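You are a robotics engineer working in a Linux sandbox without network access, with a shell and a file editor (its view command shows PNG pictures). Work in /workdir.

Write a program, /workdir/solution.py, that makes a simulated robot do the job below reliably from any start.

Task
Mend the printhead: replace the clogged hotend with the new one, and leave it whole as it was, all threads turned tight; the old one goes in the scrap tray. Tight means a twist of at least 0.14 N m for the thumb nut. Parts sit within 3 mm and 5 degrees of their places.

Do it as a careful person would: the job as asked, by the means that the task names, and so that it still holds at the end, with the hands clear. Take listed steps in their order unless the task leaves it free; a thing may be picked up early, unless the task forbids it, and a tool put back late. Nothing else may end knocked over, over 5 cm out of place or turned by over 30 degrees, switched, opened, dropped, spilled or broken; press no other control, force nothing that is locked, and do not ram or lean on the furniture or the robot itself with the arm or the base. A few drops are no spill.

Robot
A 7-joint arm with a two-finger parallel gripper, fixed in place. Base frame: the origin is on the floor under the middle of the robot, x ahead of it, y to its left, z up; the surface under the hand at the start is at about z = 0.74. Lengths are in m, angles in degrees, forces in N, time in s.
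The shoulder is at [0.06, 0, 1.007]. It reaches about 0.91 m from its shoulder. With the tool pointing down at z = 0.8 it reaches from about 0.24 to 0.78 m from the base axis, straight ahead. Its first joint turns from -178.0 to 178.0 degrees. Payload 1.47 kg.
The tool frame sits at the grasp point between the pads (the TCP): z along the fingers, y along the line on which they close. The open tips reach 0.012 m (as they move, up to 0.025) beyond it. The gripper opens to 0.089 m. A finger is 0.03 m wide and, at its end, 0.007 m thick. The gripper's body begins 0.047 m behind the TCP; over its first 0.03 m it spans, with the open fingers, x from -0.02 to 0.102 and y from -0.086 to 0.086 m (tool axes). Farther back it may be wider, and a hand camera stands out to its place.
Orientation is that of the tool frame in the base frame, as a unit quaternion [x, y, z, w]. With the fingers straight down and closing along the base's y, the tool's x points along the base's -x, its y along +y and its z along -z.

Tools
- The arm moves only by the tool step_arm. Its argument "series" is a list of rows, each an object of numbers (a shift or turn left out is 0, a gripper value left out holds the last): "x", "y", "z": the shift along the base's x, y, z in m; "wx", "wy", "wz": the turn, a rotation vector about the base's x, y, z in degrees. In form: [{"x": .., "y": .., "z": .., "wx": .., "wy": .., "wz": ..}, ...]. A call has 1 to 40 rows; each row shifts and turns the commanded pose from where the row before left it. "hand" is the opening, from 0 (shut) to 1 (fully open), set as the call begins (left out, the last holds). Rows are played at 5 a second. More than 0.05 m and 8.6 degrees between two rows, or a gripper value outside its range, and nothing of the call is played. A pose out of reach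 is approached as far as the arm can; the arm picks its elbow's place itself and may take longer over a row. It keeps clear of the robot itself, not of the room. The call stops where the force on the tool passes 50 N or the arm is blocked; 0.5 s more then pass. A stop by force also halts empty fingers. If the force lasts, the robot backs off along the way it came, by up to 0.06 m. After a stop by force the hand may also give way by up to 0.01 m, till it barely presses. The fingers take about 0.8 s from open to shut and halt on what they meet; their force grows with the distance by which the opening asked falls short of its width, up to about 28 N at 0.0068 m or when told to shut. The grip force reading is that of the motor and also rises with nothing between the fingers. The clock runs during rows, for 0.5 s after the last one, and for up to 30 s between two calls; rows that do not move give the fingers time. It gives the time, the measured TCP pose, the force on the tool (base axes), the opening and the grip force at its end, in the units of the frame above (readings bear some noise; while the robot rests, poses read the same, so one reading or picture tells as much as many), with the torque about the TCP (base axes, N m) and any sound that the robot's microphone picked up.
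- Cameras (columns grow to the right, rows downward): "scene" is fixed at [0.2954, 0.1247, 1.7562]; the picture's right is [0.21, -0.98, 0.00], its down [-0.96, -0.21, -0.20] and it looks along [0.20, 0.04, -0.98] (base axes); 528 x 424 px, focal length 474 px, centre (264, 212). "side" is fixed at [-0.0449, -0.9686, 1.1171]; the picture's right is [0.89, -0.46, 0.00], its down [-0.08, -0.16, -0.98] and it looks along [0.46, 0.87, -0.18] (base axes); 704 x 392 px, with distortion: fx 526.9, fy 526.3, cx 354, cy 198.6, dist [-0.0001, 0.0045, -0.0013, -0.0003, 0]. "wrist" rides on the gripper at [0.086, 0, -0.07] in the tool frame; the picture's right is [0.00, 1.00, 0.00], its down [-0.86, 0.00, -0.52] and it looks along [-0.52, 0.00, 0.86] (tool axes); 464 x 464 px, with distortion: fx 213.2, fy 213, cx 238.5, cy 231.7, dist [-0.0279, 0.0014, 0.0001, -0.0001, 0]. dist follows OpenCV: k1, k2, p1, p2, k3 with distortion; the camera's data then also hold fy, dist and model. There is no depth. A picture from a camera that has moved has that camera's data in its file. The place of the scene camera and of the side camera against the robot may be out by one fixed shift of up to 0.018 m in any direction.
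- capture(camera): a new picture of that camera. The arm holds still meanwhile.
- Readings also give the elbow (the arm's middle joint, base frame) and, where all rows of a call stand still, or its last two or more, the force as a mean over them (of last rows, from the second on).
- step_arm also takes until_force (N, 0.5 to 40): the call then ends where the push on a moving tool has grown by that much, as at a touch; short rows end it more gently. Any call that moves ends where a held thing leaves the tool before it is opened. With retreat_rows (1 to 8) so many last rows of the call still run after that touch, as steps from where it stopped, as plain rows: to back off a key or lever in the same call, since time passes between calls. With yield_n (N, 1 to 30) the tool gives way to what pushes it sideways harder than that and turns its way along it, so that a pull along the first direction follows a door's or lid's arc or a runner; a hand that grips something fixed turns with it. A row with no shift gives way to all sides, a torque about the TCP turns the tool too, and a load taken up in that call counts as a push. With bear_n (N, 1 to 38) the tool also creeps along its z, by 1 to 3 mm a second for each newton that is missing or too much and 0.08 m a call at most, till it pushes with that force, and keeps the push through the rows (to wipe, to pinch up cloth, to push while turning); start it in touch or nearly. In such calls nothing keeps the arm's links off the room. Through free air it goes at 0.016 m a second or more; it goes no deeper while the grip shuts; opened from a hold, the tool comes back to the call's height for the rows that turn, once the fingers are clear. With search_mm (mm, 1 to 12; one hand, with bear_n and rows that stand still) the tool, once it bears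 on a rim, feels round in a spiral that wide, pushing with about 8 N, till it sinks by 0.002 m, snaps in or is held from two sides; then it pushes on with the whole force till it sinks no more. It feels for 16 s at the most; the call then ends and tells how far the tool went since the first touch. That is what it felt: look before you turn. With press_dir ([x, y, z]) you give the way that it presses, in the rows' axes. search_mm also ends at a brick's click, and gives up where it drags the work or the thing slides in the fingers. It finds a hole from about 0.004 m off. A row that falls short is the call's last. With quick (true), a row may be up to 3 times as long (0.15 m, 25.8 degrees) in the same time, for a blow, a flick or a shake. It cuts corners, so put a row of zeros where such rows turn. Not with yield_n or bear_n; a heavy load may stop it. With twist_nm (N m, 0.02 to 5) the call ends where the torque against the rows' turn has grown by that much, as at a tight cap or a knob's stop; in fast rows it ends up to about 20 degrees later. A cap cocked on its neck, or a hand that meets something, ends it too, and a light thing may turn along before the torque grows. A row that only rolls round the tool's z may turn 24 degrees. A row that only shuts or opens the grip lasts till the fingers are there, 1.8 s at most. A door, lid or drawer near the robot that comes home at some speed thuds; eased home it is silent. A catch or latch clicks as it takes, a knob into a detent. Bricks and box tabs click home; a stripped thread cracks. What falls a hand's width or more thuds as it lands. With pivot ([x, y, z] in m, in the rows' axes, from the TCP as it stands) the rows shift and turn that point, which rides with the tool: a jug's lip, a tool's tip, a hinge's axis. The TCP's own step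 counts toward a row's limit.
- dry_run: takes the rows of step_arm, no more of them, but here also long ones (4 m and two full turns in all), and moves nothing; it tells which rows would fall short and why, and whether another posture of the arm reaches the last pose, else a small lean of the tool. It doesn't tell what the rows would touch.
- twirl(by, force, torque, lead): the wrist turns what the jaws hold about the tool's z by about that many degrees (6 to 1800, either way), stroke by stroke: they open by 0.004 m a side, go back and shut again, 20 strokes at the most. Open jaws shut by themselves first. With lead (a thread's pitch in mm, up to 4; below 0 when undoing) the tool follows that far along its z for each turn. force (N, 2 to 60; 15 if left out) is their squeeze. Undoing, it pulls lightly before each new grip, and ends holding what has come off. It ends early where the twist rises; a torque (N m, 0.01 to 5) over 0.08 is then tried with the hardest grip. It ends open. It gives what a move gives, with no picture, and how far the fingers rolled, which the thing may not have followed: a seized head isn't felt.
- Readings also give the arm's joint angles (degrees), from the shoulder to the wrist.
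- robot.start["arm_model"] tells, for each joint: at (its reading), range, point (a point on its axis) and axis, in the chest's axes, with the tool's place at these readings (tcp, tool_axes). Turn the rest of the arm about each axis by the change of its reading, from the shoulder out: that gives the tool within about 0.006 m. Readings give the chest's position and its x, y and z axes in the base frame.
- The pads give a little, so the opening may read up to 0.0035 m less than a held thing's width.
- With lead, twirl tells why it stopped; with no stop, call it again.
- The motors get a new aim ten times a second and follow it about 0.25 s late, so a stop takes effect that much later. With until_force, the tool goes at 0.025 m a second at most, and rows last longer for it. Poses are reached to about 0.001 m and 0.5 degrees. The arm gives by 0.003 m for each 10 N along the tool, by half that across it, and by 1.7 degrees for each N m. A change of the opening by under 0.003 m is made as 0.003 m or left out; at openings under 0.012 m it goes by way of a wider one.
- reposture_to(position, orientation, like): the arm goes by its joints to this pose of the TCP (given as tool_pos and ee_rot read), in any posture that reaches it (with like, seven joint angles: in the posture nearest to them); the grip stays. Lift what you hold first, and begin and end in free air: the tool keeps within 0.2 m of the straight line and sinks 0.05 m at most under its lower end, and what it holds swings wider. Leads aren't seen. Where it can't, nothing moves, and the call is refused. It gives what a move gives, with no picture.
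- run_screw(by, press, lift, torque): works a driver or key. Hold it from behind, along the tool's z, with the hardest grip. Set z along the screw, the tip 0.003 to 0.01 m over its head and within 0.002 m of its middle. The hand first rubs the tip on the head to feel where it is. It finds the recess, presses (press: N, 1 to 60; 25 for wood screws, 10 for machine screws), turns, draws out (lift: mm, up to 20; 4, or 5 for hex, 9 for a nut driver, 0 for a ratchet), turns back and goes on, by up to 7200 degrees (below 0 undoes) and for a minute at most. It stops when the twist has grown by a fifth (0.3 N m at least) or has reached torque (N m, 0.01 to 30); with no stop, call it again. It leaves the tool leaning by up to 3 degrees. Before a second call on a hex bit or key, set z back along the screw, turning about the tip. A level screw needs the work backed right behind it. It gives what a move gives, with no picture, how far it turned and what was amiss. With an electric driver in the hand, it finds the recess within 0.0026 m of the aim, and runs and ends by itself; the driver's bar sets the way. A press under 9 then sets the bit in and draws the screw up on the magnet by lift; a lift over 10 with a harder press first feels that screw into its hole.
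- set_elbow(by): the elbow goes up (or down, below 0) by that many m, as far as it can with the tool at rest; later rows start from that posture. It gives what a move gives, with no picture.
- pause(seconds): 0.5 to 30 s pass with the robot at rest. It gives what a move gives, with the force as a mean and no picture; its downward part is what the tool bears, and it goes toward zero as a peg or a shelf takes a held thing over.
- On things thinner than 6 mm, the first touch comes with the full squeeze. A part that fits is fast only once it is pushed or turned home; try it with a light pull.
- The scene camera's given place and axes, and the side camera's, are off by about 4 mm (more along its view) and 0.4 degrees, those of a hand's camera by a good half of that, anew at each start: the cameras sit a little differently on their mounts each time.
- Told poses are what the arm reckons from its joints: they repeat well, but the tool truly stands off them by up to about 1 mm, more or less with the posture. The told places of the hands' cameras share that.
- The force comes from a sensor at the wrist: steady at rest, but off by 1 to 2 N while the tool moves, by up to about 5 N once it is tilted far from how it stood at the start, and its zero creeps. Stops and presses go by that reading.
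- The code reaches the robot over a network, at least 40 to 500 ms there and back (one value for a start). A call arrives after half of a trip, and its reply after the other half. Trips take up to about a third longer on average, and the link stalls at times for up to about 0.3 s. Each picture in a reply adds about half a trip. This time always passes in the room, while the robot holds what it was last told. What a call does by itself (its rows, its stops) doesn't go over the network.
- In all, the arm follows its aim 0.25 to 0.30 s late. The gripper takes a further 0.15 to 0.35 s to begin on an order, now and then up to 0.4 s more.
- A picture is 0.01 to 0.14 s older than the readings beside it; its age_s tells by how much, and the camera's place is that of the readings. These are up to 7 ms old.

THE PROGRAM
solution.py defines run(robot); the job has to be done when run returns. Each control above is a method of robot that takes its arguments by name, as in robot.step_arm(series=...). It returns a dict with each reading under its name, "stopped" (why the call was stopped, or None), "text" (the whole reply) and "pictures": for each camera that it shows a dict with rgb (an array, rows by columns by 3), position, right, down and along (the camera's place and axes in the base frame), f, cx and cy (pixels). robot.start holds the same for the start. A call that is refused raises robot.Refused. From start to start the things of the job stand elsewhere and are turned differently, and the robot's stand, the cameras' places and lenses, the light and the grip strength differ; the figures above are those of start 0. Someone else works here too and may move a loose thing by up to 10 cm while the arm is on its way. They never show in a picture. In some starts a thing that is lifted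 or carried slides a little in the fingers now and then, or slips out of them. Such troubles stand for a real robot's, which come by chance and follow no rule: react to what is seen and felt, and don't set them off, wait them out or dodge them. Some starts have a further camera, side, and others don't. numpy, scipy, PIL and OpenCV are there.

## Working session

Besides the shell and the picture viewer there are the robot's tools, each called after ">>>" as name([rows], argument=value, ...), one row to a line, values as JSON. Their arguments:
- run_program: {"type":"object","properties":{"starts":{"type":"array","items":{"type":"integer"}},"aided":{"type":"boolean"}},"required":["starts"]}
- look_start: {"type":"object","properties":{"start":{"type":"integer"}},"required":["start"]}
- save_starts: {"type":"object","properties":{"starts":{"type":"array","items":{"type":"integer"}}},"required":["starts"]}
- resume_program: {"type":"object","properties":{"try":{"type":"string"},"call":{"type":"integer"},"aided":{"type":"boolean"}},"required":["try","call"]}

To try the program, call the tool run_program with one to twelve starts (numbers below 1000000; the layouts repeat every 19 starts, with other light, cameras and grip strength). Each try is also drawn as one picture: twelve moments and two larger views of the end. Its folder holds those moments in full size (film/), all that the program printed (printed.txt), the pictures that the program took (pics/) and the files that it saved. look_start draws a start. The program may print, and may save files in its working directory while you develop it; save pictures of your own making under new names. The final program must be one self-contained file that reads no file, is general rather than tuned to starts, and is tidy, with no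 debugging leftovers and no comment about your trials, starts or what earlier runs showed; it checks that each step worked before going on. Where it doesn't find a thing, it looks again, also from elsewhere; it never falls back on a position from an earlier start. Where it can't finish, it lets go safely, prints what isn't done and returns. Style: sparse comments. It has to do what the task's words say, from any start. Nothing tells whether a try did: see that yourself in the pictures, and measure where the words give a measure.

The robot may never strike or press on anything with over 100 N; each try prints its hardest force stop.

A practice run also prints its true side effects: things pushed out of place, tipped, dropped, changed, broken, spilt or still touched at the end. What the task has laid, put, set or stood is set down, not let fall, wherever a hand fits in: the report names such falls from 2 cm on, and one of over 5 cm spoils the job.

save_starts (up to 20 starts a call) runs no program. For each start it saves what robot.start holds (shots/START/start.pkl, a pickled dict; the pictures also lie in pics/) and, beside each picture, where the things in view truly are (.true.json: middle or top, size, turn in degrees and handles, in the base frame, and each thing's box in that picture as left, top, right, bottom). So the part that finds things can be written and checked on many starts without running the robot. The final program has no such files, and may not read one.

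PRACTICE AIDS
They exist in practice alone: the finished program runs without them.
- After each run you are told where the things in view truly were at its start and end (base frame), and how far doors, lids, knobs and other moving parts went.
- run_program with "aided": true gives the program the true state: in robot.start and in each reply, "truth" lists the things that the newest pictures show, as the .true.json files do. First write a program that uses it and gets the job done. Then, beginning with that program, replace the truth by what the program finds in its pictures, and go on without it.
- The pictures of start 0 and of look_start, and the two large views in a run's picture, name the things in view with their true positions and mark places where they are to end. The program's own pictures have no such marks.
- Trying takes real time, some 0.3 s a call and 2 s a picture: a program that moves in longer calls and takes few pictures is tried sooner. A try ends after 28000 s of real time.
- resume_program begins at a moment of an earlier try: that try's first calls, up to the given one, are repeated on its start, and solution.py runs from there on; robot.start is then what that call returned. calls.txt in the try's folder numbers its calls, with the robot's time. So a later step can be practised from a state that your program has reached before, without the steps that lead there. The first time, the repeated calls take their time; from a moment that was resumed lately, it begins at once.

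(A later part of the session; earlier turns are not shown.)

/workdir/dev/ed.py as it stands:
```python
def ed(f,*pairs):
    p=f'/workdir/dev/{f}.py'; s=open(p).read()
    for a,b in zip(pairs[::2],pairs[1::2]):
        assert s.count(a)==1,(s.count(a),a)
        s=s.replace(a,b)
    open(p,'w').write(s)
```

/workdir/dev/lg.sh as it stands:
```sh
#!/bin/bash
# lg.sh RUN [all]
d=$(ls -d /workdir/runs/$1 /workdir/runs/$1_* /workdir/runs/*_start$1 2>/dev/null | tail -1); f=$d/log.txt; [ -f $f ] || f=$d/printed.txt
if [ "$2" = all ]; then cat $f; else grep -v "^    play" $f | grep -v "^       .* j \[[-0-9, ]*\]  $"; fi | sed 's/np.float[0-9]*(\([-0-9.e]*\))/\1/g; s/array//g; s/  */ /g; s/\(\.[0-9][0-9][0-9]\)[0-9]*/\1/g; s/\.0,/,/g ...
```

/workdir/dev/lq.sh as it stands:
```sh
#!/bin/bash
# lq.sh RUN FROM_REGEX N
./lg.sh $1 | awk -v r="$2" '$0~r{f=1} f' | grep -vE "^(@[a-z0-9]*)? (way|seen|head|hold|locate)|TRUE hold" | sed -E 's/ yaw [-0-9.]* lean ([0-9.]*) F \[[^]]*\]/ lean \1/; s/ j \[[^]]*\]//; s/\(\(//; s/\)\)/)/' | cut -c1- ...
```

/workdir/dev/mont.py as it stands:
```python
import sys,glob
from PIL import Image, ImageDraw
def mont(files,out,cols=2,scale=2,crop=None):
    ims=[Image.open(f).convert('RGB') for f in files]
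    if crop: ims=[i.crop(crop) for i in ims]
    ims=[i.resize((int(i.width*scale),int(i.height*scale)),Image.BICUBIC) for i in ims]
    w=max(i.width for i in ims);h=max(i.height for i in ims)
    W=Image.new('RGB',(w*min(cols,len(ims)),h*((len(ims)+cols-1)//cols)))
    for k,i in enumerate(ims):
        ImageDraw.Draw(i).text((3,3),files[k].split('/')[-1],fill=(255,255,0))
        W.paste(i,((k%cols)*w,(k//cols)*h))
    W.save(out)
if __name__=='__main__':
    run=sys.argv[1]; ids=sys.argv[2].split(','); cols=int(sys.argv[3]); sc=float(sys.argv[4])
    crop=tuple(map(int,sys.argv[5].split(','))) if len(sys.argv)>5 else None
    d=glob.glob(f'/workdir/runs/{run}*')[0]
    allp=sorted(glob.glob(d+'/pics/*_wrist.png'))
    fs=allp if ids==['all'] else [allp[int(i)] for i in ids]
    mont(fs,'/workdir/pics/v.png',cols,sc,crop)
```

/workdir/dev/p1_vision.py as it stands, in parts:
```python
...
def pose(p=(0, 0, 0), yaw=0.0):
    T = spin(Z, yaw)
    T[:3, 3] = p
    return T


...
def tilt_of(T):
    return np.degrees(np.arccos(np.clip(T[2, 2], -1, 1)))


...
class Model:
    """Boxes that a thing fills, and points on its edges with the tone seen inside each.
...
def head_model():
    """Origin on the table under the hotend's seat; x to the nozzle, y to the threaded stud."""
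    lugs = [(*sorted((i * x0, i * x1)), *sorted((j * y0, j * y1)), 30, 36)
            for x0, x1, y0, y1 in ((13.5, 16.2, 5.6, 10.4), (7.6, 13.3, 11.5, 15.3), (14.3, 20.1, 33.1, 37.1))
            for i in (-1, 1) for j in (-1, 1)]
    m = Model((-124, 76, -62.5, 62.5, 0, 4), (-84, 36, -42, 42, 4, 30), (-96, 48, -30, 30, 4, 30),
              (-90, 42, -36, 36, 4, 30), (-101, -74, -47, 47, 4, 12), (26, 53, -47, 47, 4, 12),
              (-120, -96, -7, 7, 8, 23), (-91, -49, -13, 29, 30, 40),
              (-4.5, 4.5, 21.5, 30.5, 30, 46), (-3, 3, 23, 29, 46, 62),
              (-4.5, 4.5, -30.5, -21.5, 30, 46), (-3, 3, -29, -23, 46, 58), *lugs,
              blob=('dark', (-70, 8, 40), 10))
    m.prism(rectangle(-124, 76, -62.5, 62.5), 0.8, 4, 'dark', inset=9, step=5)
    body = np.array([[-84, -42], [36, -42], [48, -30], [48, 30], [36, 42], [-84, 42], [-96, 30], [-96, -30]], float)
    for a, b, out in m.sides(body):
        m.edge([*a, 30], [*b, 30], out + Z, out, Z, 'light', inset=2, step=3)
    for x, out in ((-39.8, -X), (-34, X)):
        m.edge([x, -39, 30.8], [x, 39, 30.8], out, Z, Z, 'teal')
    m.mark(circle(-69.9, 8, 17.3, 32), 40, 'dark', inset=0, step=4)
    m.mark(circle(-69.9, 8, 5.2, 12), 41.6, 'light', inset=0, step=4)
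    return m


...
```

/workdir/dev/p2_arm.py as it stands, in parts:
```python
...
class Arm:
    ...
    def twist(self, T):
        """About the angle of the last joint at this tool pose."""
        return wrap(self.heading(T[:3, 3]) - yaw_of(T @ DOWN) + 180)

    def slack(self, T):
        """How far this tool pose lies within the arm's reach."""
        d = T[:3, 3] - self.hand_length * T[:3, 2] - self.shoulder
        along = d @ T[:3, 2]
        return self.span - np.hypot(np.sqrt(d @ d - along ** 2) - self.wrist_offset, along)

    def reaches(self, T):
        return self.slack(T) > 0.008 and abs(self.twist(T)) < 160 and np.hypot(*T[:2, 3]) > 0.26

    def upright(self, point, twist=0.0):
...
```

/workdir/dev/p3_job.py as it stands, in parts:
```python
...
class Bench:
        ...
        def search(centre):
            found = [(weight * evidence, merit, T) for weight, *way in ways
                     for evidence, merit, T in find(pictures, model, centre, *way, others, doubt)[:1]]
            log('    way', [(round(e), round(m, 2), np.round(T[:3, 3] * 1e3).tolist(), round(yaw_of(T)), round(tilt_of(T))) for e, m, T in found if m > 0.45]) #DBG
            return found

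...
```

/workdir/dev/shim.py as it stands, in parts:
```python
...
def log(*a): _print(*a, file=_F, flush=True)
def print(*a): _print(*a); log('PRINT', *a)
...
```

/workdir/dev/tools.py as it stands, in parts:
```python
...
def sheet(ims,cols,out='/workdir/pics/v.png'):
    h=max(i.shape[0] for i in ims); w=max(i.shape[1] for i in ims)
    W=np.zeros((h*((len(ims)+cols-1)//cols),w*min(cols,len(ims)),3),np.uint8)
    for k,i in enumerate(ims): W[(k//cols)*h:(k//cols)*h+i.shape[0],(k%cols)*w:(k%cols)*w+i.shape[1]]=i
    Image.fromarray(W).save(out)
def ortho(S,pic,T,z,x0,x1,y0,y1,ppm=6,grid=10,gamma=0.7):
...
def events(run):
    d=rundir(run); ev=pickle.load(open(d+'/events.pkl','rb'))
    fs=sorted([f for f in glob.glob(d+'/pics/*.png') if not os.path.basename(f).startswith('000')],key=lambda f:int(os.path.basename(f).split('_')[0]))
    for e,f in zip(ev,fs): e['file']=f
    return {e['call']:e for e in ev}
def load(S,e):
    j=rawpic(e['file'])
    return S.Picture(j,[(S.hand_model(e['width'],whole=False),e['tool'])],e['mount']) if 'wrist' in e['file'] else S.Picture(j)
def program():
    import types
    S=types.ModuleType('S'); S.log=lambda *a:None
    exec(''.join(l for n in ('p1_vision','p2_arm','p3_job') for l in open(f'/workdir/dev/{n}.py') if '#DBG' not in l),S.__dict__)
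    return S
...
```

```bash
cd /workdir/dev; ./lg.sh 029_start9 all | awk '/STEP put_on \[.cover/{f=1} f' | grep -vE "way|seen" | sed -E 's/F \[[^]]*\]//' | cut -c1-170 | head -130
```

```text
STEP put_on ['cover']
 locate cover
 play 3 {'hand': 1.0}
 1123.2 [616.2 76.6 862.5] yaw 157.9 lean 1.1  w 0.088 j [14, 24, -8, 103, 5, 54, 26] 
 play 10 {}
 1126.0 [343. 106.4 829.8] yaw 140.8 lean 0.1  w 0.088 j [21, -19, -1, 161, 0, 37, 60] 
 miss False 0.4 0.2
@wrist342 play 10 {}
 1128.9 [324.2 74.7 830.1] yaw 90.3 lean 0.2  w 0.088 j [10, -25, 6, 166, 5, 39, 102] 
 miss False 0.6 0.4
@wrist344 play 7 {}
 1131.2 [468.2 76.7 830.6] yaw 90.4 lean 0.3  w 0.088 j [6, 3, 5, 139, -1, 39, 101] 
 miss False 0.7 0.4
 LOC cover 0.78 [400.3 64.6 763.3] -161 90 TRUE (([-1.3, -0.6, -0.3]), -169, 90)
 plan cover 10.01 w 0.08 [ 0. -0. 12.4] twist 0 lean [60. 0.] (0.089, 0.0)
 play 25 {}
 1143.7 [389.8 64.3 818.9] yaw -170.1 lean 59.0  w 0.088 j [50, -22, -49, 176, -176, 39, 159] 
 miss False 1.8 1.8
@wrist348 hover [-0.03 -0.83 0. ] 0.56 0.56
 play 1 {}
 1144.7 [389.9 64.2 818.9] yaw -170.1 lean 59.0  w 0.088 j [50, -22, -49, 176, -176, 39, 159] 
 miss False 9.8 1.2
 play 2 {}
 1145.5 [389.8 64.8 817.6] yaw -170.0 lean 59.0  w 0.088 j [58, -26, -62, 176, -175, 40, 151] 
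 miss False 8.7 1.3
 play 2 {}
 1146.6 [390.4 64.7 814.9] yaw -169.9 lean 59.1  w 0.088 j [67, -41, -85, 176, -176, 42, 129] 
 miss False 6.2 1.2
 play 2 {}
 1147.6 [390.5 64.8 813.8] yaw -170.1 lean 58.9  w 0.088 j [68, -42, -86, 176, -176, 42, 128] 
 miss False 5.4 1.3
 play 2 {}
 1148.8 [390.9 66.2 812.6] yaw -169.2 lean 59.2  w 0.088 j [65, -29, -72, 176, -175, 42, 145] 
 miss False 5.5 1.3
 play 15 {'until_force': 3}
 1149.6 [390.8 66.2 812.6] yaw -169.2 lean 59.2  w 0.088 j [65, -30, -72, 176, -175, 42, 145] 
 miss False 43.4 1.3
PRINT Trying again: the arm fell short of a pose.
 play 2 {}
 1150.6 [390.9 66.1 812.6] yaw -169.2 lean 59.2  w 0.088 j [65, -30, -72, 176, -175, 42, 145] 
 play 7 {}
 1152.6 [390.4 65.8 852.6] yaw -169.4 lean 59.1  w 0.088 j [49, -40, -60, 176, -166, 32, 132] 
 miss False 0.6 0.1
 play 8 {}
 1154.9 [443.9 74.5 989.5] yaw -169.3 lean 59.0  w 0.088 j [28, -40, -30, 160, -127, 6, 108] 
 miss False 0.5 0.2
 1158.2 [383.6 63.4 989.5] yaw -169.0 lean 0.2  w 0.088 j [11, -29, 0, 140, 0, 68, 0] 
STEP put_on ['cover']
 locate cover
 play 8 {}
 1160.5 [333. 50.9 829.9] yaw -169.3 lean 0.4  w 0.088 j [10, -24, 0, 165, 0, 39, 0] 
 miss False 0.5 0.4
@wrist360 play 9 {}
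 1163.2 [344.6 16.5 830. ] yaw 140.5 lean 0.2  w 0.088 j [-2, -23, 6, 164, 3, 38, 40] 
 miss False 0.1 0.2
@wrist362 play 10 {}
 1166.1 [327.7 131.8 829.6] yaw 91.0 lean 0.0  w 0.088 j [0, -22, 29, 161, 16, 39, 103] 
 miss False 0.3 0.3
 LOC cover 0.76 [400.2 64.6 763.3] -168 90 TRUE (([-1.2, -0.6, -0.3]), -169, 90)
 plan cover 13.91 w 0.08 [ 0. -0. 12.4] twist 0 lean [60. 0.] (0.089, 0.0)
 play 25 {}
 1180.4 [389.3 64.8 827.7] yaw -169.4 lean 60.0  w 0.088 j [61, -60, -99, 177, -176, 39, 103] 
 miss False 8.5 0.3
@wrist366 hover [ 1.4 -1.34 -0. ] 2.15 0.39
PRINT Trying again: the cover is no longer where it was.
 play 2 {}
 1181.6 [389.6 64.3 827.6] yaw -169.4 lean 60.0  w 0.088 j [61, -60, -98, 176, -175, 39, 103] 
STEP put_on ['cover']
 locate cover
 play 25 {}
 1187.3 [398.6 131.7 830.5] yaw 91.0 lean 0.0  w 0.088 j [111, -81, -79, 142, -76, 89, 163] 
 miss False 2.0 0.2
@wrist369 play 10 {}
 1190.2 [367.3 37.1 829.4] yaw 40.7 lean 0.0  w 0.088 j [63, -30, -60, 158, -38, 45, 174] 
 miss False 0.8 0.1
@wrist371 play 6 {}
 1192.5 [458.2 18.2 829.8] yaw 40.9 lean 0.1  w 0.088 j [82, -1, -79, 142, -1, 38, 142] 
 miss False 1.3 0.1
 LOC cover 0.72 [400.2 63.4 763.5] 114 90 TRUE (([-1.2, 0.6, -0.5]), -169, 90)
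 plan cover 14.49 w 0.08 [-6. -0. 12.4] twist -1 lean [60. -0.] (0.089, 0.0)
 play 32 {}
 1218.4 [390.1 62.4 827.3] yaw -169.6 lean 60.2  w 0.088 j [60, -63, -102, 177, -176, 40, 98] 
 miss False 3.5 0.5
@wrist375 hover [-0.25 -0.47 -0. ] 0.32 0.61
 play 2 {}
 1219.4 [391. 61.9 825.3] yaw -169.0 lean 59.7  w 0.088 j [57, -72, -111, 176, -175, 40, 84] 
 miss False 15.7 0.5
PRINT Trying again: the arm fell short of a pose.
 play 2 {}
 1220.5 [391.3 62. 825.6] yaw -169.0 lean 59.7  w 0.088 j [58, -72, -110, 176, -175, 40, 84] 
 play 9 {}
 1223.2 [444.1 71.1 989.8] yaw -169.2 lean 59.8  w 0.088 j [52, -61, -56, 167, -115, 28, 77] 
 miss False 0.8 0.2
 1226.2 [384.3 60.5 989.9] yaw -169.4 lean 0.0  w 0.088 j [10, -28, 0, 140, 0, 69, 0] 
STEP put_on ['cover']
 locate cover
 play 13 {}
 1229.6 [366.3 2.8 829.9] yaw -119.3 lean 0.1  w 0.088 j [17, -18, -18, 160, -9, 38, -53] 
 miss False 0.3 0.2
@wrist381 play 16 {}
 1233.7 [359. 76.8 829.7] yaw -19.9 lean 0.1  w 0.088 j [39, -19, -27, 160, -14, 38, -136] 
 miss False 0.7 0.5
@wrist383 play 10 {}
 1236.6 [385. 103.5 830.2] yaw -69.1 lean 0.2  w 0.088 j [36, -11, -18, 154, -6, 37, -89] 
 miss False 0.5 0.4
 LOC cover 0.75 [399.4 64. 763.3] 12 90 TRUE (([-0.4, 0. , -0.3]), -169, 90)
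 plan cover 14.7 w 0.08 [-6. -0. 12.4] twist 0 lean [60. 0.] (0.089, 0.0)
 play 25 {}
 1262.2 [392.2 61.3 825.2] yaw -169.3 lean 59.9  w 0.088 j [57, -74, -112, 177, -175, 42, 82] 
 miss False 1.4 0.3
@wrist387 hover [ 0.22 -0.98 -0. ] 0.13 0.54
 play 2 {}
 1263.2 [392. 61.3 824.2] yaw -169.3 lean 59.9  w 0.088 j [57, -75, -114, 177, -176, 42, 81] 
 miss False 14.8 0.2
PRINT Trying again: the arm fell short of a pose.
 play 2 {}
 1264.2 [391.9 61.4 824.1] yaw -169.3 lean 59.9  w 0.088 j [57, -75, -114, 177, -176, 42, 81] 
 play 9 {}
 1267.1 [444.8 69.8 989.9] yaw -169.0 lean 59.8  w 0.088 j [52, -61, -55, 167, -114, 28, 77] 
 miss False 0.3 0.3
 1270.1 [384.2 58.9 989.2] yaw -169.7 lean 0.2  w 0.088 j [10, -28, 0, 140, 0, 69, 0] 
STEP put_on ['cover']
 locate cover
 play 8 {}
 1272.5 [331.5 50.2 830.1] yaw -169.6 lean 0.0  w 0.088 j [10, -25, 0, 166, 0, 39, 0] 
 miss False 0.4 0.1
@wrist393 play 17 {}
 1276.8 [337.5 25.4 830. ] yaw -69.3 lean 0.3  w 0.088 j [25, -26, -22, 165, -14, 40, -95] 
 miss False 0.7 0.4
@wrist395 play 10 {}
```

```bash
cd /workdir/dev; cat off.py; cat tools.py | head -60; ./lq.sh 029_start1 "INJECT thumb nut (plate|drop)" 1000 | awk '/STEP put_on \[.thumb/{f=1} f' | head -90
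```

```text
# offline Job from a locate event
from tools import *
import pickle,time
def job_at(S,run,call):
    ev=events(run); e=ev[call]
    n=int(run.split('start')[1])%19
    class R: start=pickle.load(open(f'/workdir/shots/{n}/start.pkl','rb')); Refused=RuntimeError
    J=S.Job(R); J.table,J.white,J.head,J.leaflet=e['table'],e['white'],e['head'],e['leaflet']
    for p in J.parts: p.pose=e['poses'].get(p.name)
    J.arm.tool=e['tool']; J.arm.mount=e['mount']
    part=[p for p in J.parts if p.name==e['locate']][0]
    calls=sorted(ev); i=calls.index(call)
    return J,part,[load(S,ev[k]) for k in calls[i-2:i+1]],e
def locates(pattern):
    for d in sorted(glob.glob('/workdir/runs/'+pattern)):
        run=d.split('/')[-1]
        for c,e in sorted(events(run).items()):
            if e.get('locate'): yield run,c,e
import json,glob,sys
from PIL import Image
import numpy as np, cv2
CAM_IN_TOOL=None
def rawpic(f):
    j=json.load(open(f.replace('.png','.json'))); j['rgb']=np.array(Image.open(f).convert('RGB')); return j
def tool_of(j):
    C=np.eye(4); C[:3]=np.column_stack([j['right'],j['down'],j['along'],j['position']])
    M=np.eye(4); M[:3]=np.column_stack([[0,1,0],[-0.8563,0,-0.5165],[-0.5165,0,0.8563],[0.0857,0.0007,-0.0699]])
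    return C@np.linalg.inv(M)
def draw(S,pic,items,scale=3,crop=None,boxes=False):
    im=cv2.resize(np.clip(255*(pic.rgb/255)**0.75,0,255).astype(np.uint8),None,fx=scale,fy=scale,interpolation=cv2.INTER_CUBIC)
    f=lambda p:tuple(int(round(v)) for v in (p+0.5)*scale-0.5)
    allp=[]
    for model,T,others in items:
        use,at,n,off,g=S.find_edges(pic,model,T,2,others)
        pr=pic.project(S.carry(T,model.point[use])); allp.append(pr)
        for p,o,gg in zip(pr,off,g): cv2.circle(im,f(p),1,(0,255,0) if gg>0.5 and abs(o)<0.8 else (255,0,255),-1)
    if boxes:
        for m,T in pic.blockers:
            c=pic.project(S.carry(T,m.corners())).reshape(-1,8,2)
            for b in c[:-1]:
                for i in range(8):
                    for k in (1,2,4):
                        if not i&k: cv2.line(im,f(b[i]),f(b[i|k]),(255,255,0),1)
    if crop=='auto':
        c=np.concatenate(allp).mean(0) if len(np.concatenate(allp)) else np.array([232,232]); h=400/scale/2
        x0=int(np.clip(c[0]-h,0,pic.rgb.shape[1]-2*h)*scale); y0=int(np.clip(c[1]-h,0,pic.rgb.shape[0]-2*h)*scale); return im[y0:y0+400,x0:x0+400]
    if crop: im=im[int(crop[1]*scale):int(crop[3]*scale),int(crop[0]*scale):int(crop[2]*scale)]
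    return im
def sheet(ims,cols,out='/workdir/pics/v.png'):
    h=max(i.shape[0] for i in ims); w=max(i.shape[1] for i in ims)
    W=np.zeros((h*((len(ims)+cols-1)//cols),w*min(cols,len(ims)),3),np.uint8)
    for k,i in enumerate(ims): W[(k//cols)*h:(k//cols)*h+i.shape[0],(k%cols)*w:(k%cols)*w+i.shape[1]]=i
    Image.fromarray(W).save(out)
def ortho(S,pic,T,z,x0,x1,y0,y1,ppm=6,grid=10,gamma=0.7):
    xs=np.arange(x0,x1,1/ppm); ys=np.arange(y1,y0,-1/ppm)
    G=np.stack(list(np.meshgrid(xs,ys))+[np.full((len(ys),len(xs)),z)],-1)*1e-3
    px=pic.project(S.carry(T,G)).astype(np.float32)
    im=cv2.remap(pic.rgb,px[...,0],px[...,1],cv2.INTER_CUBIC)
    im=np.clip(255*(np.clip(im,0,255)/255)**gamma,0,255).astype(np.uint8).copy()
    if grid:
        ov=im.copy()
        for x in range(int(np.ceil(x0/grid))*grid,int(x1),grid):
            cv2.line(ov,(int(round((x-x0)*ppm)),0),(int(round((x-x0)*ppm)),im.shape[0]),(255,255,0),1); cv2.putText(im,str(x),(int((x-x0)*ppm)+2,10),0,0.35,(255,0,0));cv2.putText(ov,str(x),(int((x-x0)*ppm)+2,10),0,0.35,(255,0,0))
        for y in range(int(np.ceil(y0/grid))*grid,int(y1),grid):
            cv2.line(ov,(0,int(round((y1-y)*ppm))),(im.shape[1],int(round((y1-y)*ppm))),(255,255,0),1); cv2.putText(im,str(y),(2,int((y1-y)*ppm)-2),0,0.35,(255,0,0));cv2.putText(ov,str(y),(2,int((y1-y)*ppm)-2),0,0.35,(255,0,0))
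        im=cv2.addWeighted(im,0.7,ov,0.3,0)
    return im
import pickle,os
def rundir(run):
    g=glob.glob(f'/workdir/runs/{run}')+glob.glob(f'/workdir/runs/*_start{run}')
    return sorted(g)[-1]
def events(run):
    d=rundir(run); ev=pickle.load(open(d+'/events.pkl','rb'))
    fs=sorted([f for f in glob.glob(d+'/pics/*.png') if not os.path.basename(f).startswith('000')],key=lambda f:int(os.path.basename(f).split('_')[0]))
    for e,f in zip(ev,fs): e['file']=f
    return {e['call']:e for e in ev}
def load(S,e):
    j=rawpic(e['file'])
STEP put_on ['thumb nut']
 miss False 0.8 0.1
@wrist293 miss False 1.5 0.3
@wrist295 miss False 1.0 0.4
 LOC thumb nut 0.81 [ 529.7 -111.5 745.9] 27 0 TRUE [ 1.3, -0.5, 1.1]), 68, 0)
 plan thumb nut 0.08 w 0.019 [ 0. -0. 20.8] twist 5 lean [ 0. -0.] (0.033, 0.0)
 miss False 0.1 0.2
@wrist299 hover [-0.53 -0.21 0. ] 0.02 0.94
 miss False 0.3 0.3
 miss False 0.2 0.3
 miss False 0.3 0.0
 miss False 0.6 0.4
INJECT thumb nut plate 44 60
PRINT Trying again: INJECTED thumb nut.
 miss False 0.6 0.0
STEP put_on ['thumb nut']
 miss False 0.5 0.3
@wrist313 miss False 1.1 0.3
@wrist315 miss False 1.0 0.4
 LOC thumb nut 0.79 [648.8 -17.7 750.1] 0 0 TRUE [ 2.2, -0.3, 0.9]), 85, 0)
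 plan thumb nut 9.08 w 0.019 [ 0. -0. 27.3] twist -137 lean [ 0. -0.] (0.033, 0.0)
 miss False 2.3 0.2
@wrist319 hover [ 0.44 -0.11 0. ] 0.08 0.73
 miss False 0.6 0.3
 miss False 0.3 0.3
 miss False 0.3 0.3
 miss False 1.2 0.3
 miss False 0.4 0.3
 890.2 [649.4 -18.1 780.2] lean 0.2 w 0.034 stopped in row 3 TOUCH
 miss True 2.8 0.3
PRINT Trying again: a finger met something at the thumb nut.
 miss False 1.0 0.2
STEP put_on ['thumb nut']
 miss False 0.6 0.1
@wrist332 miss False 1.2 0.2
@wrist334 miss False 1.3 0.3
 LOC thumb nut 0.73 [648.9 -18.8 750.6] 0 0 TRUE [2.1, 0.8, 0.4]), 85, 0)
 plan thumb nut 12.1 w 0.019 [ 0. 0. 27.3] twist -152 lean [0. 0.] (0.033, 0.0)
 miss False 1.1 0.3
@wrist338 hover [ 0.15 0.91 -0. ] 0.01 0.76
 miss False 0.4 0.5
 miss False 0.5 0.2
 miss False 1.1 0.2
 miss False 1.0 0.2
 miss False 0.9 0.2
 949.3 [649.3 -17.8 780.2] lean 0.1 w 0.034 stopped in row 3 TOUCH
 miss True 2.3 0.2
PRINT Trying again: a finger met something at the thumb nut.
 miss False 0.3 0.0
STEP put_on ['thumb nut']
 miss False 0.9 0.2
@wrist351 miss False 0.6 0.3
@wrist353 miss False 0.5 0.2
 LOC thumb nut 0.82 [649.2 -18.4 749.9] 0 0 TRUE [1.8, 0.4, 1.1]), 85, 0)
 plan thumb nut 15.29 w 0.019 [ 0. -0. 27.3] twist -152 lean [-0. -0.] (0.033, 0.0)
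 miss False 0.8 0.3
@wrist357 hover [0.39 0.47 0. ] 0.0 0.78
 miss False 0.3 0.1
 miss False 0.7 0.1
 miss False 0.4 0.1
 miss False 0.3 0.1
 1004.3 [649.7 -18. 780.3] lean 0.1 w 0.034 stopped in row 3 TOUCH
 miss True 3.1 0.1
PRINT Trying again: a finger met something at the thumb nut.
 miss False 0.2 0.0
STEP put_on ['thumb nut']
 miss False 1.0 0.2
@wrist369 miss False 1.1 0.2
@wrist371 miss False 0.7 0.5
 LOC thumb nut 0.61 [648.5 -18.1 750.3] 0 0 TRUE [2.5, 0.1, 0.7]), 85, 0)
 miss False 0.6 0.3
 miss False 1.8 0.2
@wrist377 miss False 0.8 0.2
@wrist379 miss False 0.7 0.3
 LOC thumb nut 0.34 [174.5 205.8 747.4] 179 90 TRUE None
 miss False 0.5 0.3
@wrist384 miss False 0.7 0.3
@wrist386 miss False 1.1 0.2
 LOC thumb nut 0.14 [ 88.3 261.1 745.9] -180 180 TRUE [ 562.7, -279.1, 5.1]), 85, 0)
 miss False 0.6 0.1
@wrist390 miss False 0.3 0.1
@wrist392 miss False 0.7 0.4
 LOC thumb nut 0.41 [172.5 196.6 748.4] 91 90 TRUE [ 478.5, -214.6, 2.6]), 85, 0)
 miss False 0.9 0.4
 miss False 0.1 0.2
 miss False 0.3 0.3
 miss False 0.4 0.2
 miss False 0.4 0.3
@wrist404 miss False 0.4 0.2
@wrist406 miss False 0.3 0.4
```

```bash
cd /workdir/dev; cat see.py; python3 see.py 029_start1:313,315,319,338 2 1.6
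```

```text
# see.py RUN:c1,c2 [RUN:c...] cols scale
import sys
from tools import events
from mont import mont
fs=[]
for a in sys.argv[1:-2]:
    r,cs=a.split(':'); ev=events(r); fs+=[ev[int(c)]['file'] for c in cs.split(',')]
mont(fs,'/workdir/pics/v.png',int(sys.argv[-2]),float(sys.argv[-1]))
```

View /workdir/pics/v.png

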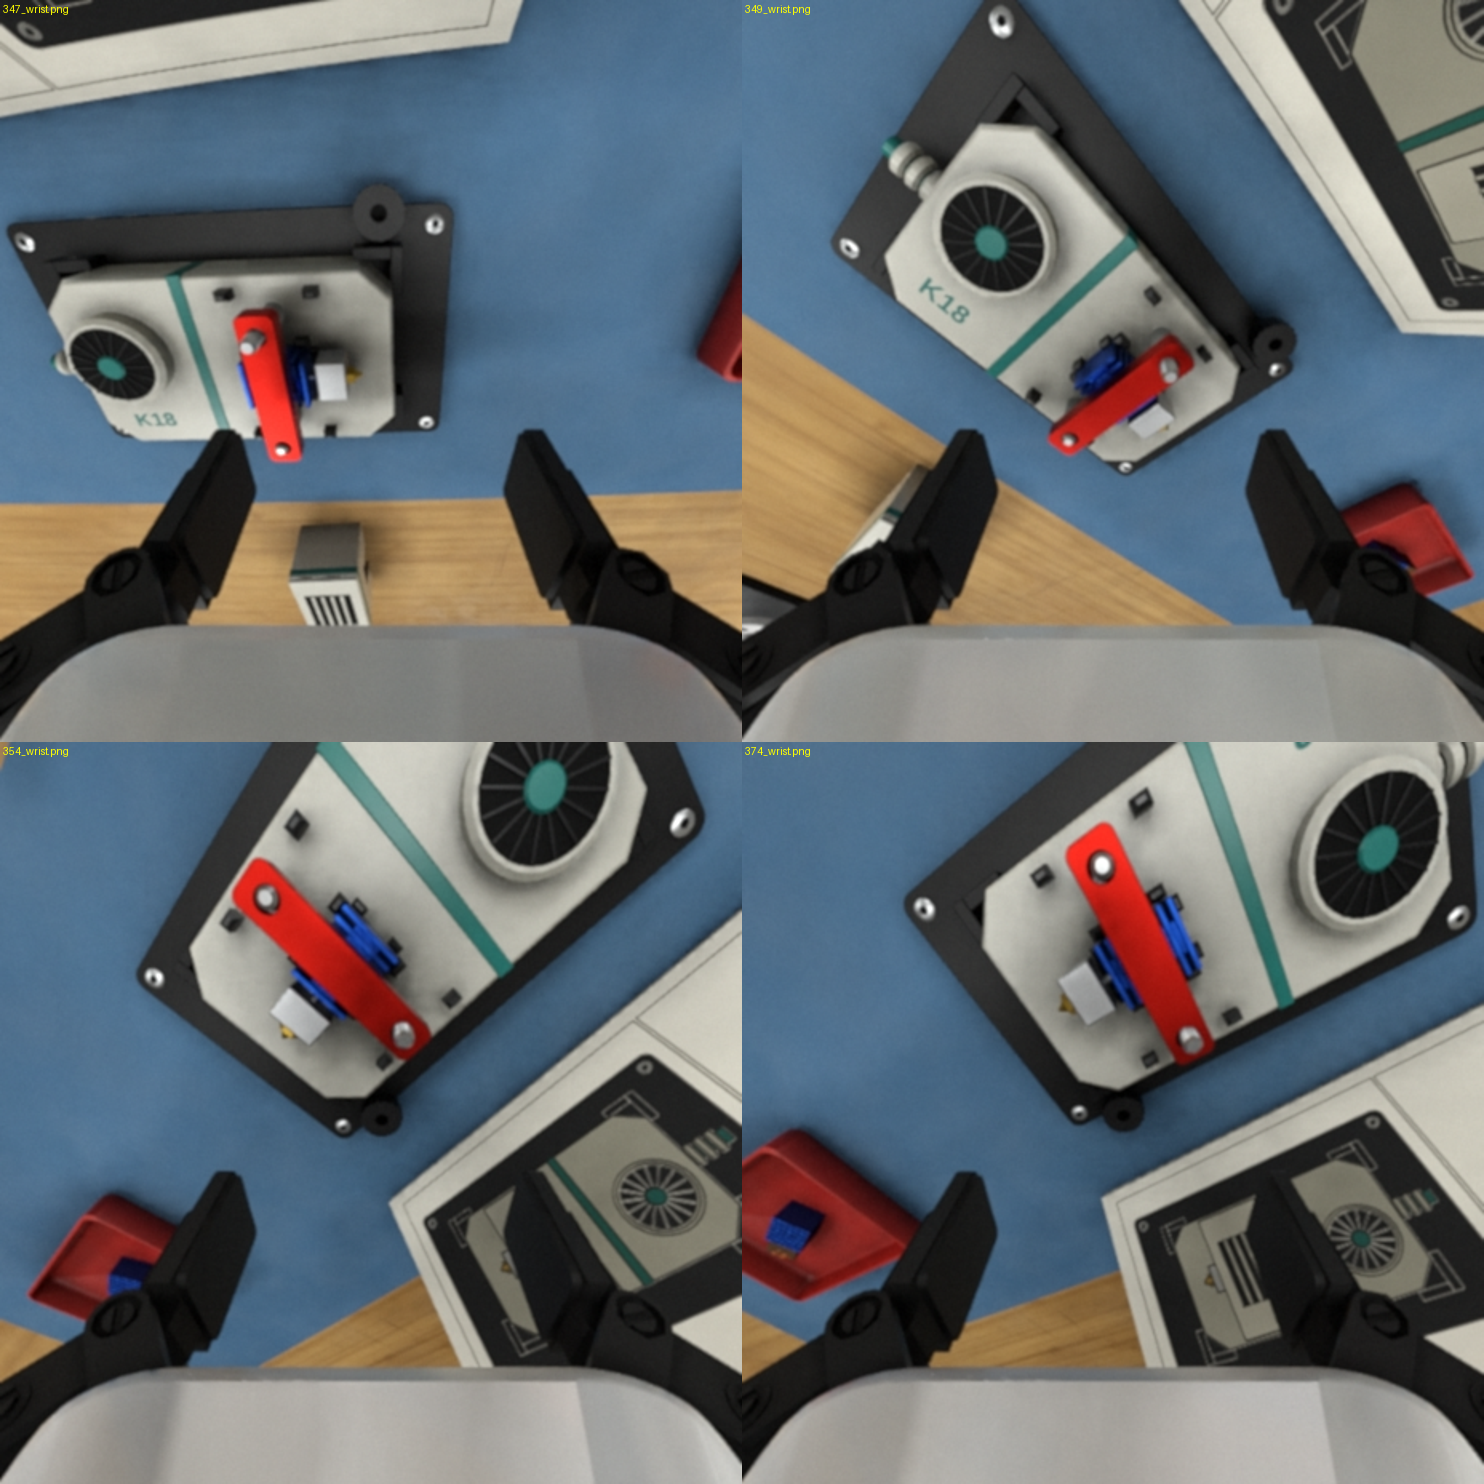

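```bash
cd /workdir/dev; export OMP_NUM_THREADS=1 OPENBLAS_NUM_THREADS=1; sed -n 60,90p tools.py; cat > t9.py <<'E'
from off import *
S=program()
ev=events('029_start1')
e=ev[[c for c in ev if ev[c].get('locate')=='thumb nut' and c>310][0]]
head=e['head']
ims=[]
for c in (313,315):
    p=load(S,ev[c])
    for z in (12,16):
        ims.append(ortho(S,p,head,z,10,80,20,75,ppm=8,gamma=0.4))
sheet(ims,2)
E
python3 t9.py
```

```text
    j=rawpic(e['file'])
    return S.Picture(j,[(S.hand_model(e['width'],whole=False),e['tool'])],e['mount']) if 'wrist' in e['file'] else S.Picture(j)
def program():
    import types
    S=types.ModuleType('S'); S.log=lambda *a:None
    exec(''.join(l for n in ('p1_vision','p2_arm','p3_job') for l in open(f'/workdir/dev/{n}.py') if '#DBG' not in l),S.__dict__)
    return S
def crop_at(S,e,centre,half=45,scale=5):
    p=load(S,e); px=p.project(np.array(centre,float)); raw=rawpic(e['file'])['rgb']
    x,y=int(px[0]),int(px[1]); pad=np.pad(raw,((half,half),(half,half),(0,0)))
    if not(0<=x<raw.shape[1] and 0<=y<raw.shape[0]): return None
    im=cv2.resize(pad[y:y+2*half,x:x+2*half],None,fx=scale,fy=scale,interpolation=cv2.INTER_CUBIC)
    im=np.clip(255*(im/255.)**0.7,0,255).astype(np.uint8).copy()
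    cv2.putText(im,e['file'].split('/')[-3][4:]+' '+str(e['call']),(3,14),0,0.5,(255,255,0)); return im
def tru(e,name):
    for t in e['truth']:
        if t['name']==name and 'centre' in t: return t
```

View /workdir/pics/v.png

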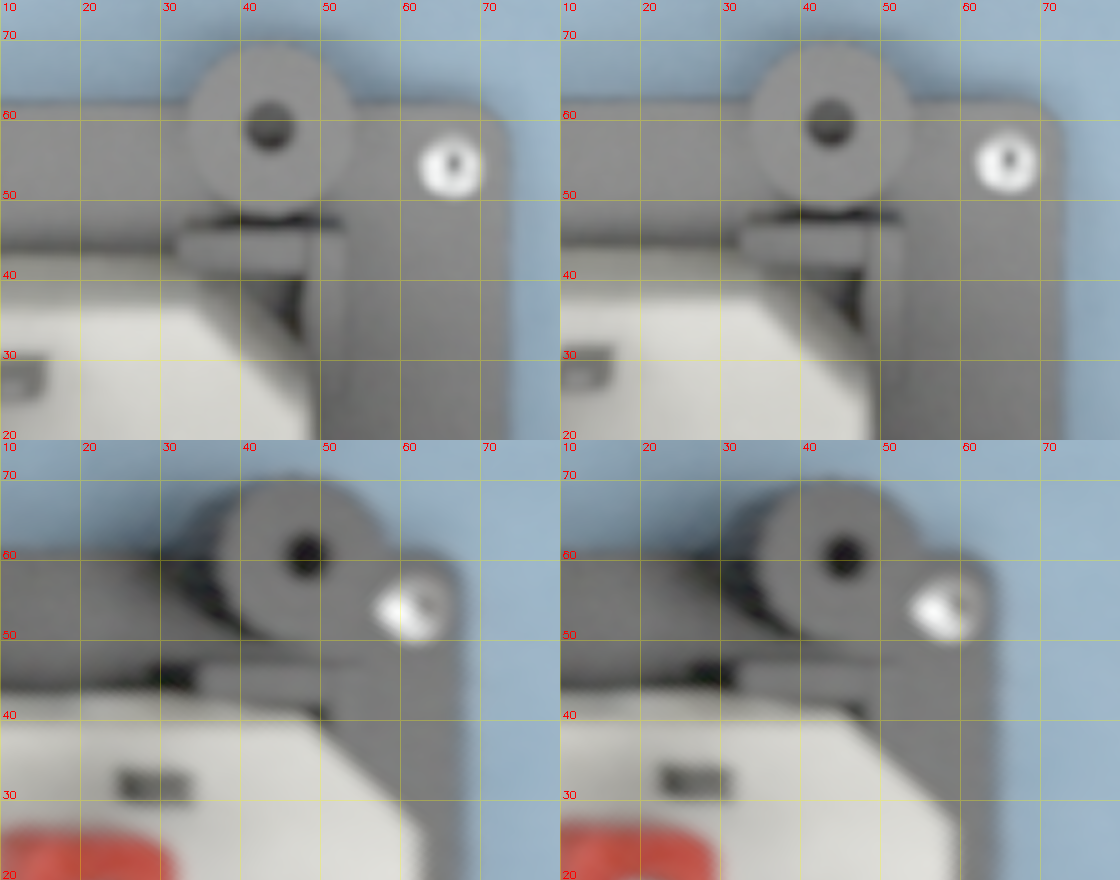

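```bash
cd /workdir/dev; export OMP_NUM_THREADS=1 OPENBLAS_NUM_THREADS=1; cat > t10.py <<'E'
from off import *
import re
S=program()
class R: start=pickle.load(open(f'/workdir/shots/9/start.pkl','rb')); Refused=RuntimeError
arm=S.Arm(R)
print(arm.span,arm.hand_length,arm.wrist_offset,arm.shoulder, R.start['arm_model']['range'])
rows=[]
for d in glob.glob('/workdir/runs/02[5-9]_*'):
    try: ev=pickle.load(open(d+'/events.pkl','rb'))
    except: continue
    ev={e['call']:e for e in ev}
    n=int(d.split('start')[1])%19
    class R: start=pickle.load(open(f'/workdir/shots/{n}/start.pkl','rb')); Refused=RuntimeError
    arm=S.Arm(R)
    j=None
    for l in open(d+'/log.txt'):
        m=re.search(r' j (\[[-0-9, ]*\])',l)
        if m: j=eval(m.group(1))
        m=re.search(r'picture wrist (\d+)',l)
        if m and j:
            T=ev[int(m.group(1))]['tool']
            dd=T[:3,3]-arm.hand_length*T[:3,2]-arm.shoulder
            rows.append((arm.span-arm.slack(T),np.linalg.norm(dd),j[3],j[4],j[5],S.tilt_of(T@S.DOWN),np.hypot(*T[:2,3])))
rows=np.array(rows); rows=rows[np.argsort(rows[:,0])]
np.set_printoptions(suppress=True,linewidth=150,precision=3)
print(rows[:25]); print(rows[rows[:,2]>170]); print(rows[rows[:,5]>20][:40])
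E
python3 t10.py
```

```text
0.6488852096095292 0.24674512999999998 0.07596875604116277 [ 6.000e-02 -2.000e-04  1.007e+00] [[-175.0, 175.0], [-116.0, 118.0], [-175.0, 175.0], [-3.0, 181.0], [-175.0, 175.0], [-95.0, 178.0], [-175.0, 175.0]]
[[   0.107    0.172  181.     -59.      97.       0.256    0.216]
 [   0.108    0.173  181.     -58.      96.       0.256    0.216]
 [   0.109    0.173  181.     -56.      95.       0.648    0.215]
 [   0.11     0.174  181.     -56.      93.       0.573    0.217]
 [   0.11     0.174  181.     -56.      94.       0.573    0.217]
 [   0.11     0.175  181.     -57.      94.       0.648    0.217]
 [   0.113    0.183  174.     -95.       8.      48.047    0.402]
 [   0.115    0.186  176.     -85.       7.      48.2      0.402]
 [   0.129    0.198  181.     -22.      56.       0.229    0.228]
 [   0.13     0.171  165.    -153.      17.      45.147    0.405]
 [   0.131    0.199  181.     -22.      56.       0.162    0.229]
 [   0.131    0.199  181.     -22.      56.       0.162    0.229]
 [   0.131    0.199  181.     -22.      56.       0.162    0.229]
 [   0.131    0.199  181.     -22.      56.       0.162    0.229]
 [   0.131    0.199  181.     -22.      56.       0.162    0.229]
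 [   0.131    0.199  181.     -22.      56.       0.162    0.229]
 [   0.131    0.199  181.     -22.      56.       0.162    0.229]
 [   0.131    0.199  181.     -22.      56.       0.162    0.229]
 [   0.131    0.199  181.     -22.      56.       0.162    0.229]
 [   0.131    0.199  181.     -22.      56.       0.162    0.229]
 [   0.131    0.199  181.     -22.      56.       0.162    0.229]
 [   0.131    0.2    181.     -22.      56.       0.162    0.229]
 [   0.131    0.2    181.     -22.      56.       0.324    0.225]
 [   0.131    0.2    181.     -22.      56.       0.324    0.225]
 [   0.132    0.2    181.     -22.      56.       0.413    0.225]]
[[  0.107   0.172 181.    ...  97.      0.256   0.216]
 [  0.108   0.173 181.    ...  96.      0.256   0.216]
 [  0.109   0.173 181.    ...  95.      0.648   0.215]
 ...
 [  0.186   0.258 171.    ...  41.      0.115   0.308]
 [  0.187   0.259 171.    ...  42.      0.324   0.276]
 [  0.187   0.259 171.    ...  42.      0.256   0.272]]
[[   0.113    0.183  174.     -95.       8.      48.047    0.402]
 [   0.115    0.186  176.     -85.       7.      48.2      0.402]
 [   0.13     0.171  165.    -153.      17.      45.147    0.405]
 [   0.132    0.172  166.    -152.      18.      45.109    0.406]
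 [   0.146    0.133  177.    -175.      40.      59.507    0.392]
 [   0.148    0.134  177.    -175.      40.      59.379    0.393]
 [   0.148    0.134  177.    -176.      39.      59.963    0.395]
 [   0.149    0.135  177.    -176.      40.      60.205    0.395]
 [   0.151    0.137  177.    -175.      42.      59.865    0.397]
 [   0.151    0.139  176.    -176.      39.      59.04     0.395]
 [   0.161    0.165  170.    -166.      40.      47.978    0.391]
 [   0.188    0.212  166.    -152.      55.      59.134    0.432]
 [   0.195    0.218  161.      26.     -94.      59.687    0.439]
 [   0.198    0.252  161.    -126.      63.      59.815    0.433]
 [   0.205    0.225  161.     -25.     -89.      58.938    0.451]
 [   0.207    0.194  167.      -1.     -91.      60.005    0.441]
 [   0.208    0.196  167.       0.     -90.      59.909    0.443]
 [   0.21     0.202  164.       3.     -94.      60.223    0.439]
 [   0.215    0.279  165.       3.     -17.      24.983    0.436]
 [   0.215    0.208  164.    -175.      50.      58.633    0.453]
 [   0.223    0.216  162.       3.     -92.      61.878    0.456]
 [   0.223    0.212  163.       0.     -91.      59.89     0.45 ]
 [   0.224    0.216  162.      -1.     -93.      59.839    0.45 ]
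 [   0.24     0.291  143.    -141.      16.      44.561    0.512]
 [   0.242    0.231  160.      -1.     -87.      60.026    0.469]
 [   0.249    0.273  152.     -28.     -81.      58.927    0.504]
 [   0.261    0.284  156.     -12.     -60.      59.929    0.52 ]
 [   0.263    0.258  156.       2.     -81.      59.101    0.502]
 [   0.263    0.308  156.       3.     -39.      39.26     0.521]
 [   0.265    0.29   147.     -26.     -85.      59.074    0.522]
 [   0.268    0.264  155.       2.     -80.      59.179    0.51 ]
 [   0.269    0.293  154.     -14.     -60.      60.414    0.526]
 [   0.27     0.266  155.       1.     -79.      59.235    0.512]
 [   0.27     0.266  154.      -4.     -80.      59.141    0.512]
 [   0.271    0.295  142.    -167.      29.      59.903    0.528]
 [   0.271    0.304  142.    -153.      29.      45.322    0.531]
 [   0.272    0.269  154.      -1.     -78.      58.82     0.515]
 [   0.272    0.269  154.      -1.     -79.      59.134    0.514]
 [   0.273    0.324  147.     131.      64.      60.004    0.523]
 [   0.274    0.269  154.       2.     -80.      59.847    0.515]]
```

```bash
cd /workdir/dev; cat ed.py; cat > e6.py <<'E'
from ed import ed
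ed('p1_vision', """(-101, -74, -47, 47, 4, 12), (26, 53, -47, 47, 4, 12),""", """(-101, -80, -47, 47, 4, 16), (32, 53, -47, 47, 4, 16),""",
"""    m = Model((-124, 76, -62.5, 62.5, 0, 4),""", """    screws = [(x - 4, x + 4, y - 4, y + 4, 4, 6) for x in (-116, 68) for y in (-54, 54)]
    m = Model((-124, 76, -62.5, 62.5, 0, 4),""",
"""(-3, 3, -29, -23, 46, 58), *lugs,""", """(-3, 3, -29, -23, 46, 58), *lugs, *screws,""")
ed('p2_arm', """    def slack(self, T):
        \"\"\"How far this tool pose lies within the arm's reach.\"\"\"
        d = T[:3, 3] - self.hand_length * T[:3, 2] - self.shoulder
""", """    def wrist(self, T):
        \"\"\"From the shoulder to the wrist at this tool pose.\"\"\"
        return T[:3, 3] - self.hand_length * T[:3, 2] - self.shoulder

    def slack(self, T):
        \"\"\"How far this tool pose lies within the arm's reach.\"\"\"
        d = self.wrist(T)
""", """        return self.slack(T) > 0.008 and abs(self.twist(T)) < 160 and np.hypot(*T[:2, 3]) > 0.26
""", """        folded = np.hypot(*T[:2, 3]) < 0.26 or np.linalg.norm(self.wrist(T)) < 0.185
        return self.slack(T) > 0.008 and abs(self.twist(T)) < 160 and not folded
""")
E
python3 e6.py; ./lq.sh 029_start4 "INJECT thumb" 1000 | grep -vE "^(@[a-z0-9]*)? miss" | head -70
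```

```text
def ed(f,*pairs):
    p=f'/workdir/dev/{f}.py'; s=open(p).read()
    for a,b in zip(pairs[::2],pairs[1::2]):
        assert s.count(a)==1,(s.count(a),a)
        s=s.replace(a,b)
    open(p,'w').write(s)
INJECT thumb nut drop 82 49
PRINT Trying again: INJECTED thumb nut.
STEP take_off ['thumb nut']
 LOC thumb nut 0.84 [794.6 39. 747.7] -19 180 TRUE [-0.6, -1. , -0.7]), -102, 180)
 LOC thumb nut 0.71 [794.8 38.7 747.5] -59 180 TRUE [-0.8, -0.7, -0.5]), -102, 180)
 plan thumb nut 45.56 w 0.019 [-0.6 0. 23.4] twist 122 lean [-16. -0.] (0.033, 0.0)
@wrist90 hover [ 0.09 0.32 -0. ] 0.06 0.83
 release 45.3 [595.8 40.8 766. ] twist 0 lean 59 tilt 105
 467.2 [596.3 41. 766.6] lean 58.5 w 0.019 stopped in row 11 TOUCH
STEP take_off ['clamp bar']
@wrist107 plan clamp bar 0.26 w 0.014 [ 0. -0. 22.7] twist 16 lean [0. 0.] (0.028, 0.0)
INJECT clamp bar drop 45 -105
PRINT Trying again: INJECTED clamp bar.
STEP take_off ['clamp bar']
 LOC clamp bar 0.93 [614.7 84.6 743.9] 74 180 TRUE [-0.7, -0.6, 0.1]), 74, 180)
 LOC clamp bar 0.9 [614.8 84.9 744.2] -106 180 TRUE [-0.8, -0.9, -0.2]), 74, 180)
 plan clamp bar 2.89 w 0.068 [-0. 0. 16.8] twist -66 lean [-0. -0.] (0.082, 0.0)
@wrist142 hover [-0.31 -0.68 -0. ] 0.33 0.94
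 release 11.3 [495.5 266.5 761. ] twist 0 lean 0 tilt 180
 584.7 [495.9 267.3 761.1] lean 0.3 w 0.068 stopped in row 11 TOUCH
STEP scrap ['clogged hotend']
 plan clogged hotend 2.39 w 0.018 [33.5 0. 20.2] twist -77 lean [0. 0.] (0.032, 0.0)
 release 1.3 [709.2 -68.1 771.7] twist 63 lean 0 tilt 0
@wrist172 tray [-0.3 0.7 -0. ] 0.854
 release 1.3 [709.2 -68.1 771.7] twist 63 lean 0 tilt 0
 623.0 [709.6 -68.2 772.3] lean 0.4 w 0.018 stopped in row 11 TOUCH
@wrist178 check clogged hotend [722.7 -98.6 753.1] 0.92
STEP put_on ['new hotend']
 LOC new hotend 0.83 [753.6 209.7 751.9] -66 0 TRUE [-0.6, -0.7, 0.1]), -65, 0)
 sits (24.5, [-42.8, 58.1, -26.2])
 plan new hotend 14.62 w 0.048 [-11. -11.2 19.1] twist -8 lean [8. 0.] (0.060, 0.003)
@wrist187 hover [-0.17 0.05 0. ] 0.42 0.8
INJECT new hotend drop 125 -97
PRINT Trying again: INJECTED new hotend.
STEP put_on ['new hotend']
 LOC new hotend 0.6 [610.6 34. 747.5] -123 0 TRUE [-1.6, -1. , 0.5]), -123, 0)
 LOC new hotend 0.59 [610.5 34.2 748.2] -123 180 TRUE [-1.5, -1.2, -0.2]), -123, 0)
 LOC none ([0.609, 0.033, 0.748], -123, 0)
 LOC new hotend 0.45 [609.9 34.2 748.1] -123 180 TRUE [-0.9, -1.2, -0.1]), -123, 0)
 LOC none ([0.609, 0.033, 0.748], -123, 0)
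 LOC none ([0.609, 0.033, 0.748], -123, 0)
 LOC none ([0.609, 0.033, 0.748], -123, 0)
 LOC none ([0.609, 0.033, 0.748], -123, 0)
 LOC none ([0.609, 0.033, 0.748], -123, 0)
 LOC none ([0.609, 0.033, 0.748], -123, 0)
 LOC none ([0.609, 0.033, 0.748], -123, 0)
 LOC none ([0.609, 0.033, 0.748], -123, 0)
 sits (32.6, [133.7, -74.1, -30.6])
 plan new hotend 1.11 w 0.048 [ 0. -11.2 19.1] twist 36 lean [0. 0.] (0.062, 0.0)
@wrist310 hover [-0.79 -0.13 0. ] 0.12 0.81
 1405.6 [692.4 166.1 801.8] lean 0.5 w 0.048 stopped in row 7 TOUCH
 height 4.41 [0.22 0.35]
 height 4.41 [0.22 0.35]
 1414.7 [690.8 164.3 798.8] lean 1.8 w 0.048 stopped in row 3: it sank and bears again, or is held from two sides
 height 1.77 [-1.34 -0.86]
 height 1.77 [-1.34 -0.86]
 height 1.77 [-1.34 -0.86]
@wrist333 check new hotend 0.77
 sits (1.6, [0.2, -0.4, -0.3])
STEP put_on ['clamp bar']
 LOC clamp bar 0.93 [496.6 268.4 743.7] -148 180 TRUE [-0.6, -1.4, 0.3]), 32, 180)
 sits (58.1, [-91.2, -194.8, -46.4])
 plan clamp bar 1.5 w 0.014 [ 0. 0. 22.7] twist 90 lean [ 0. -0.] (0.028, 0.0)
@wrist342 hover [0.09 0.2 0. ] 0.0 0.94
 1472.2 [692.2 176.7 827.8] lean 0.2 w 0.014 stopped in row 8 TOUCH
 height 15.54 [ 0.92 -0.14]
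 height 15.54 [ 0.92 -0.14]
 1478.5 [689.7 175.9 811.9] lean 0.4 w 0.014 stopped in row 3: it sank and bears again, or is held from two sides
 height -0.36 [-1.58 -0.86]
 height -0.36 [-1.58 -0.86]
```

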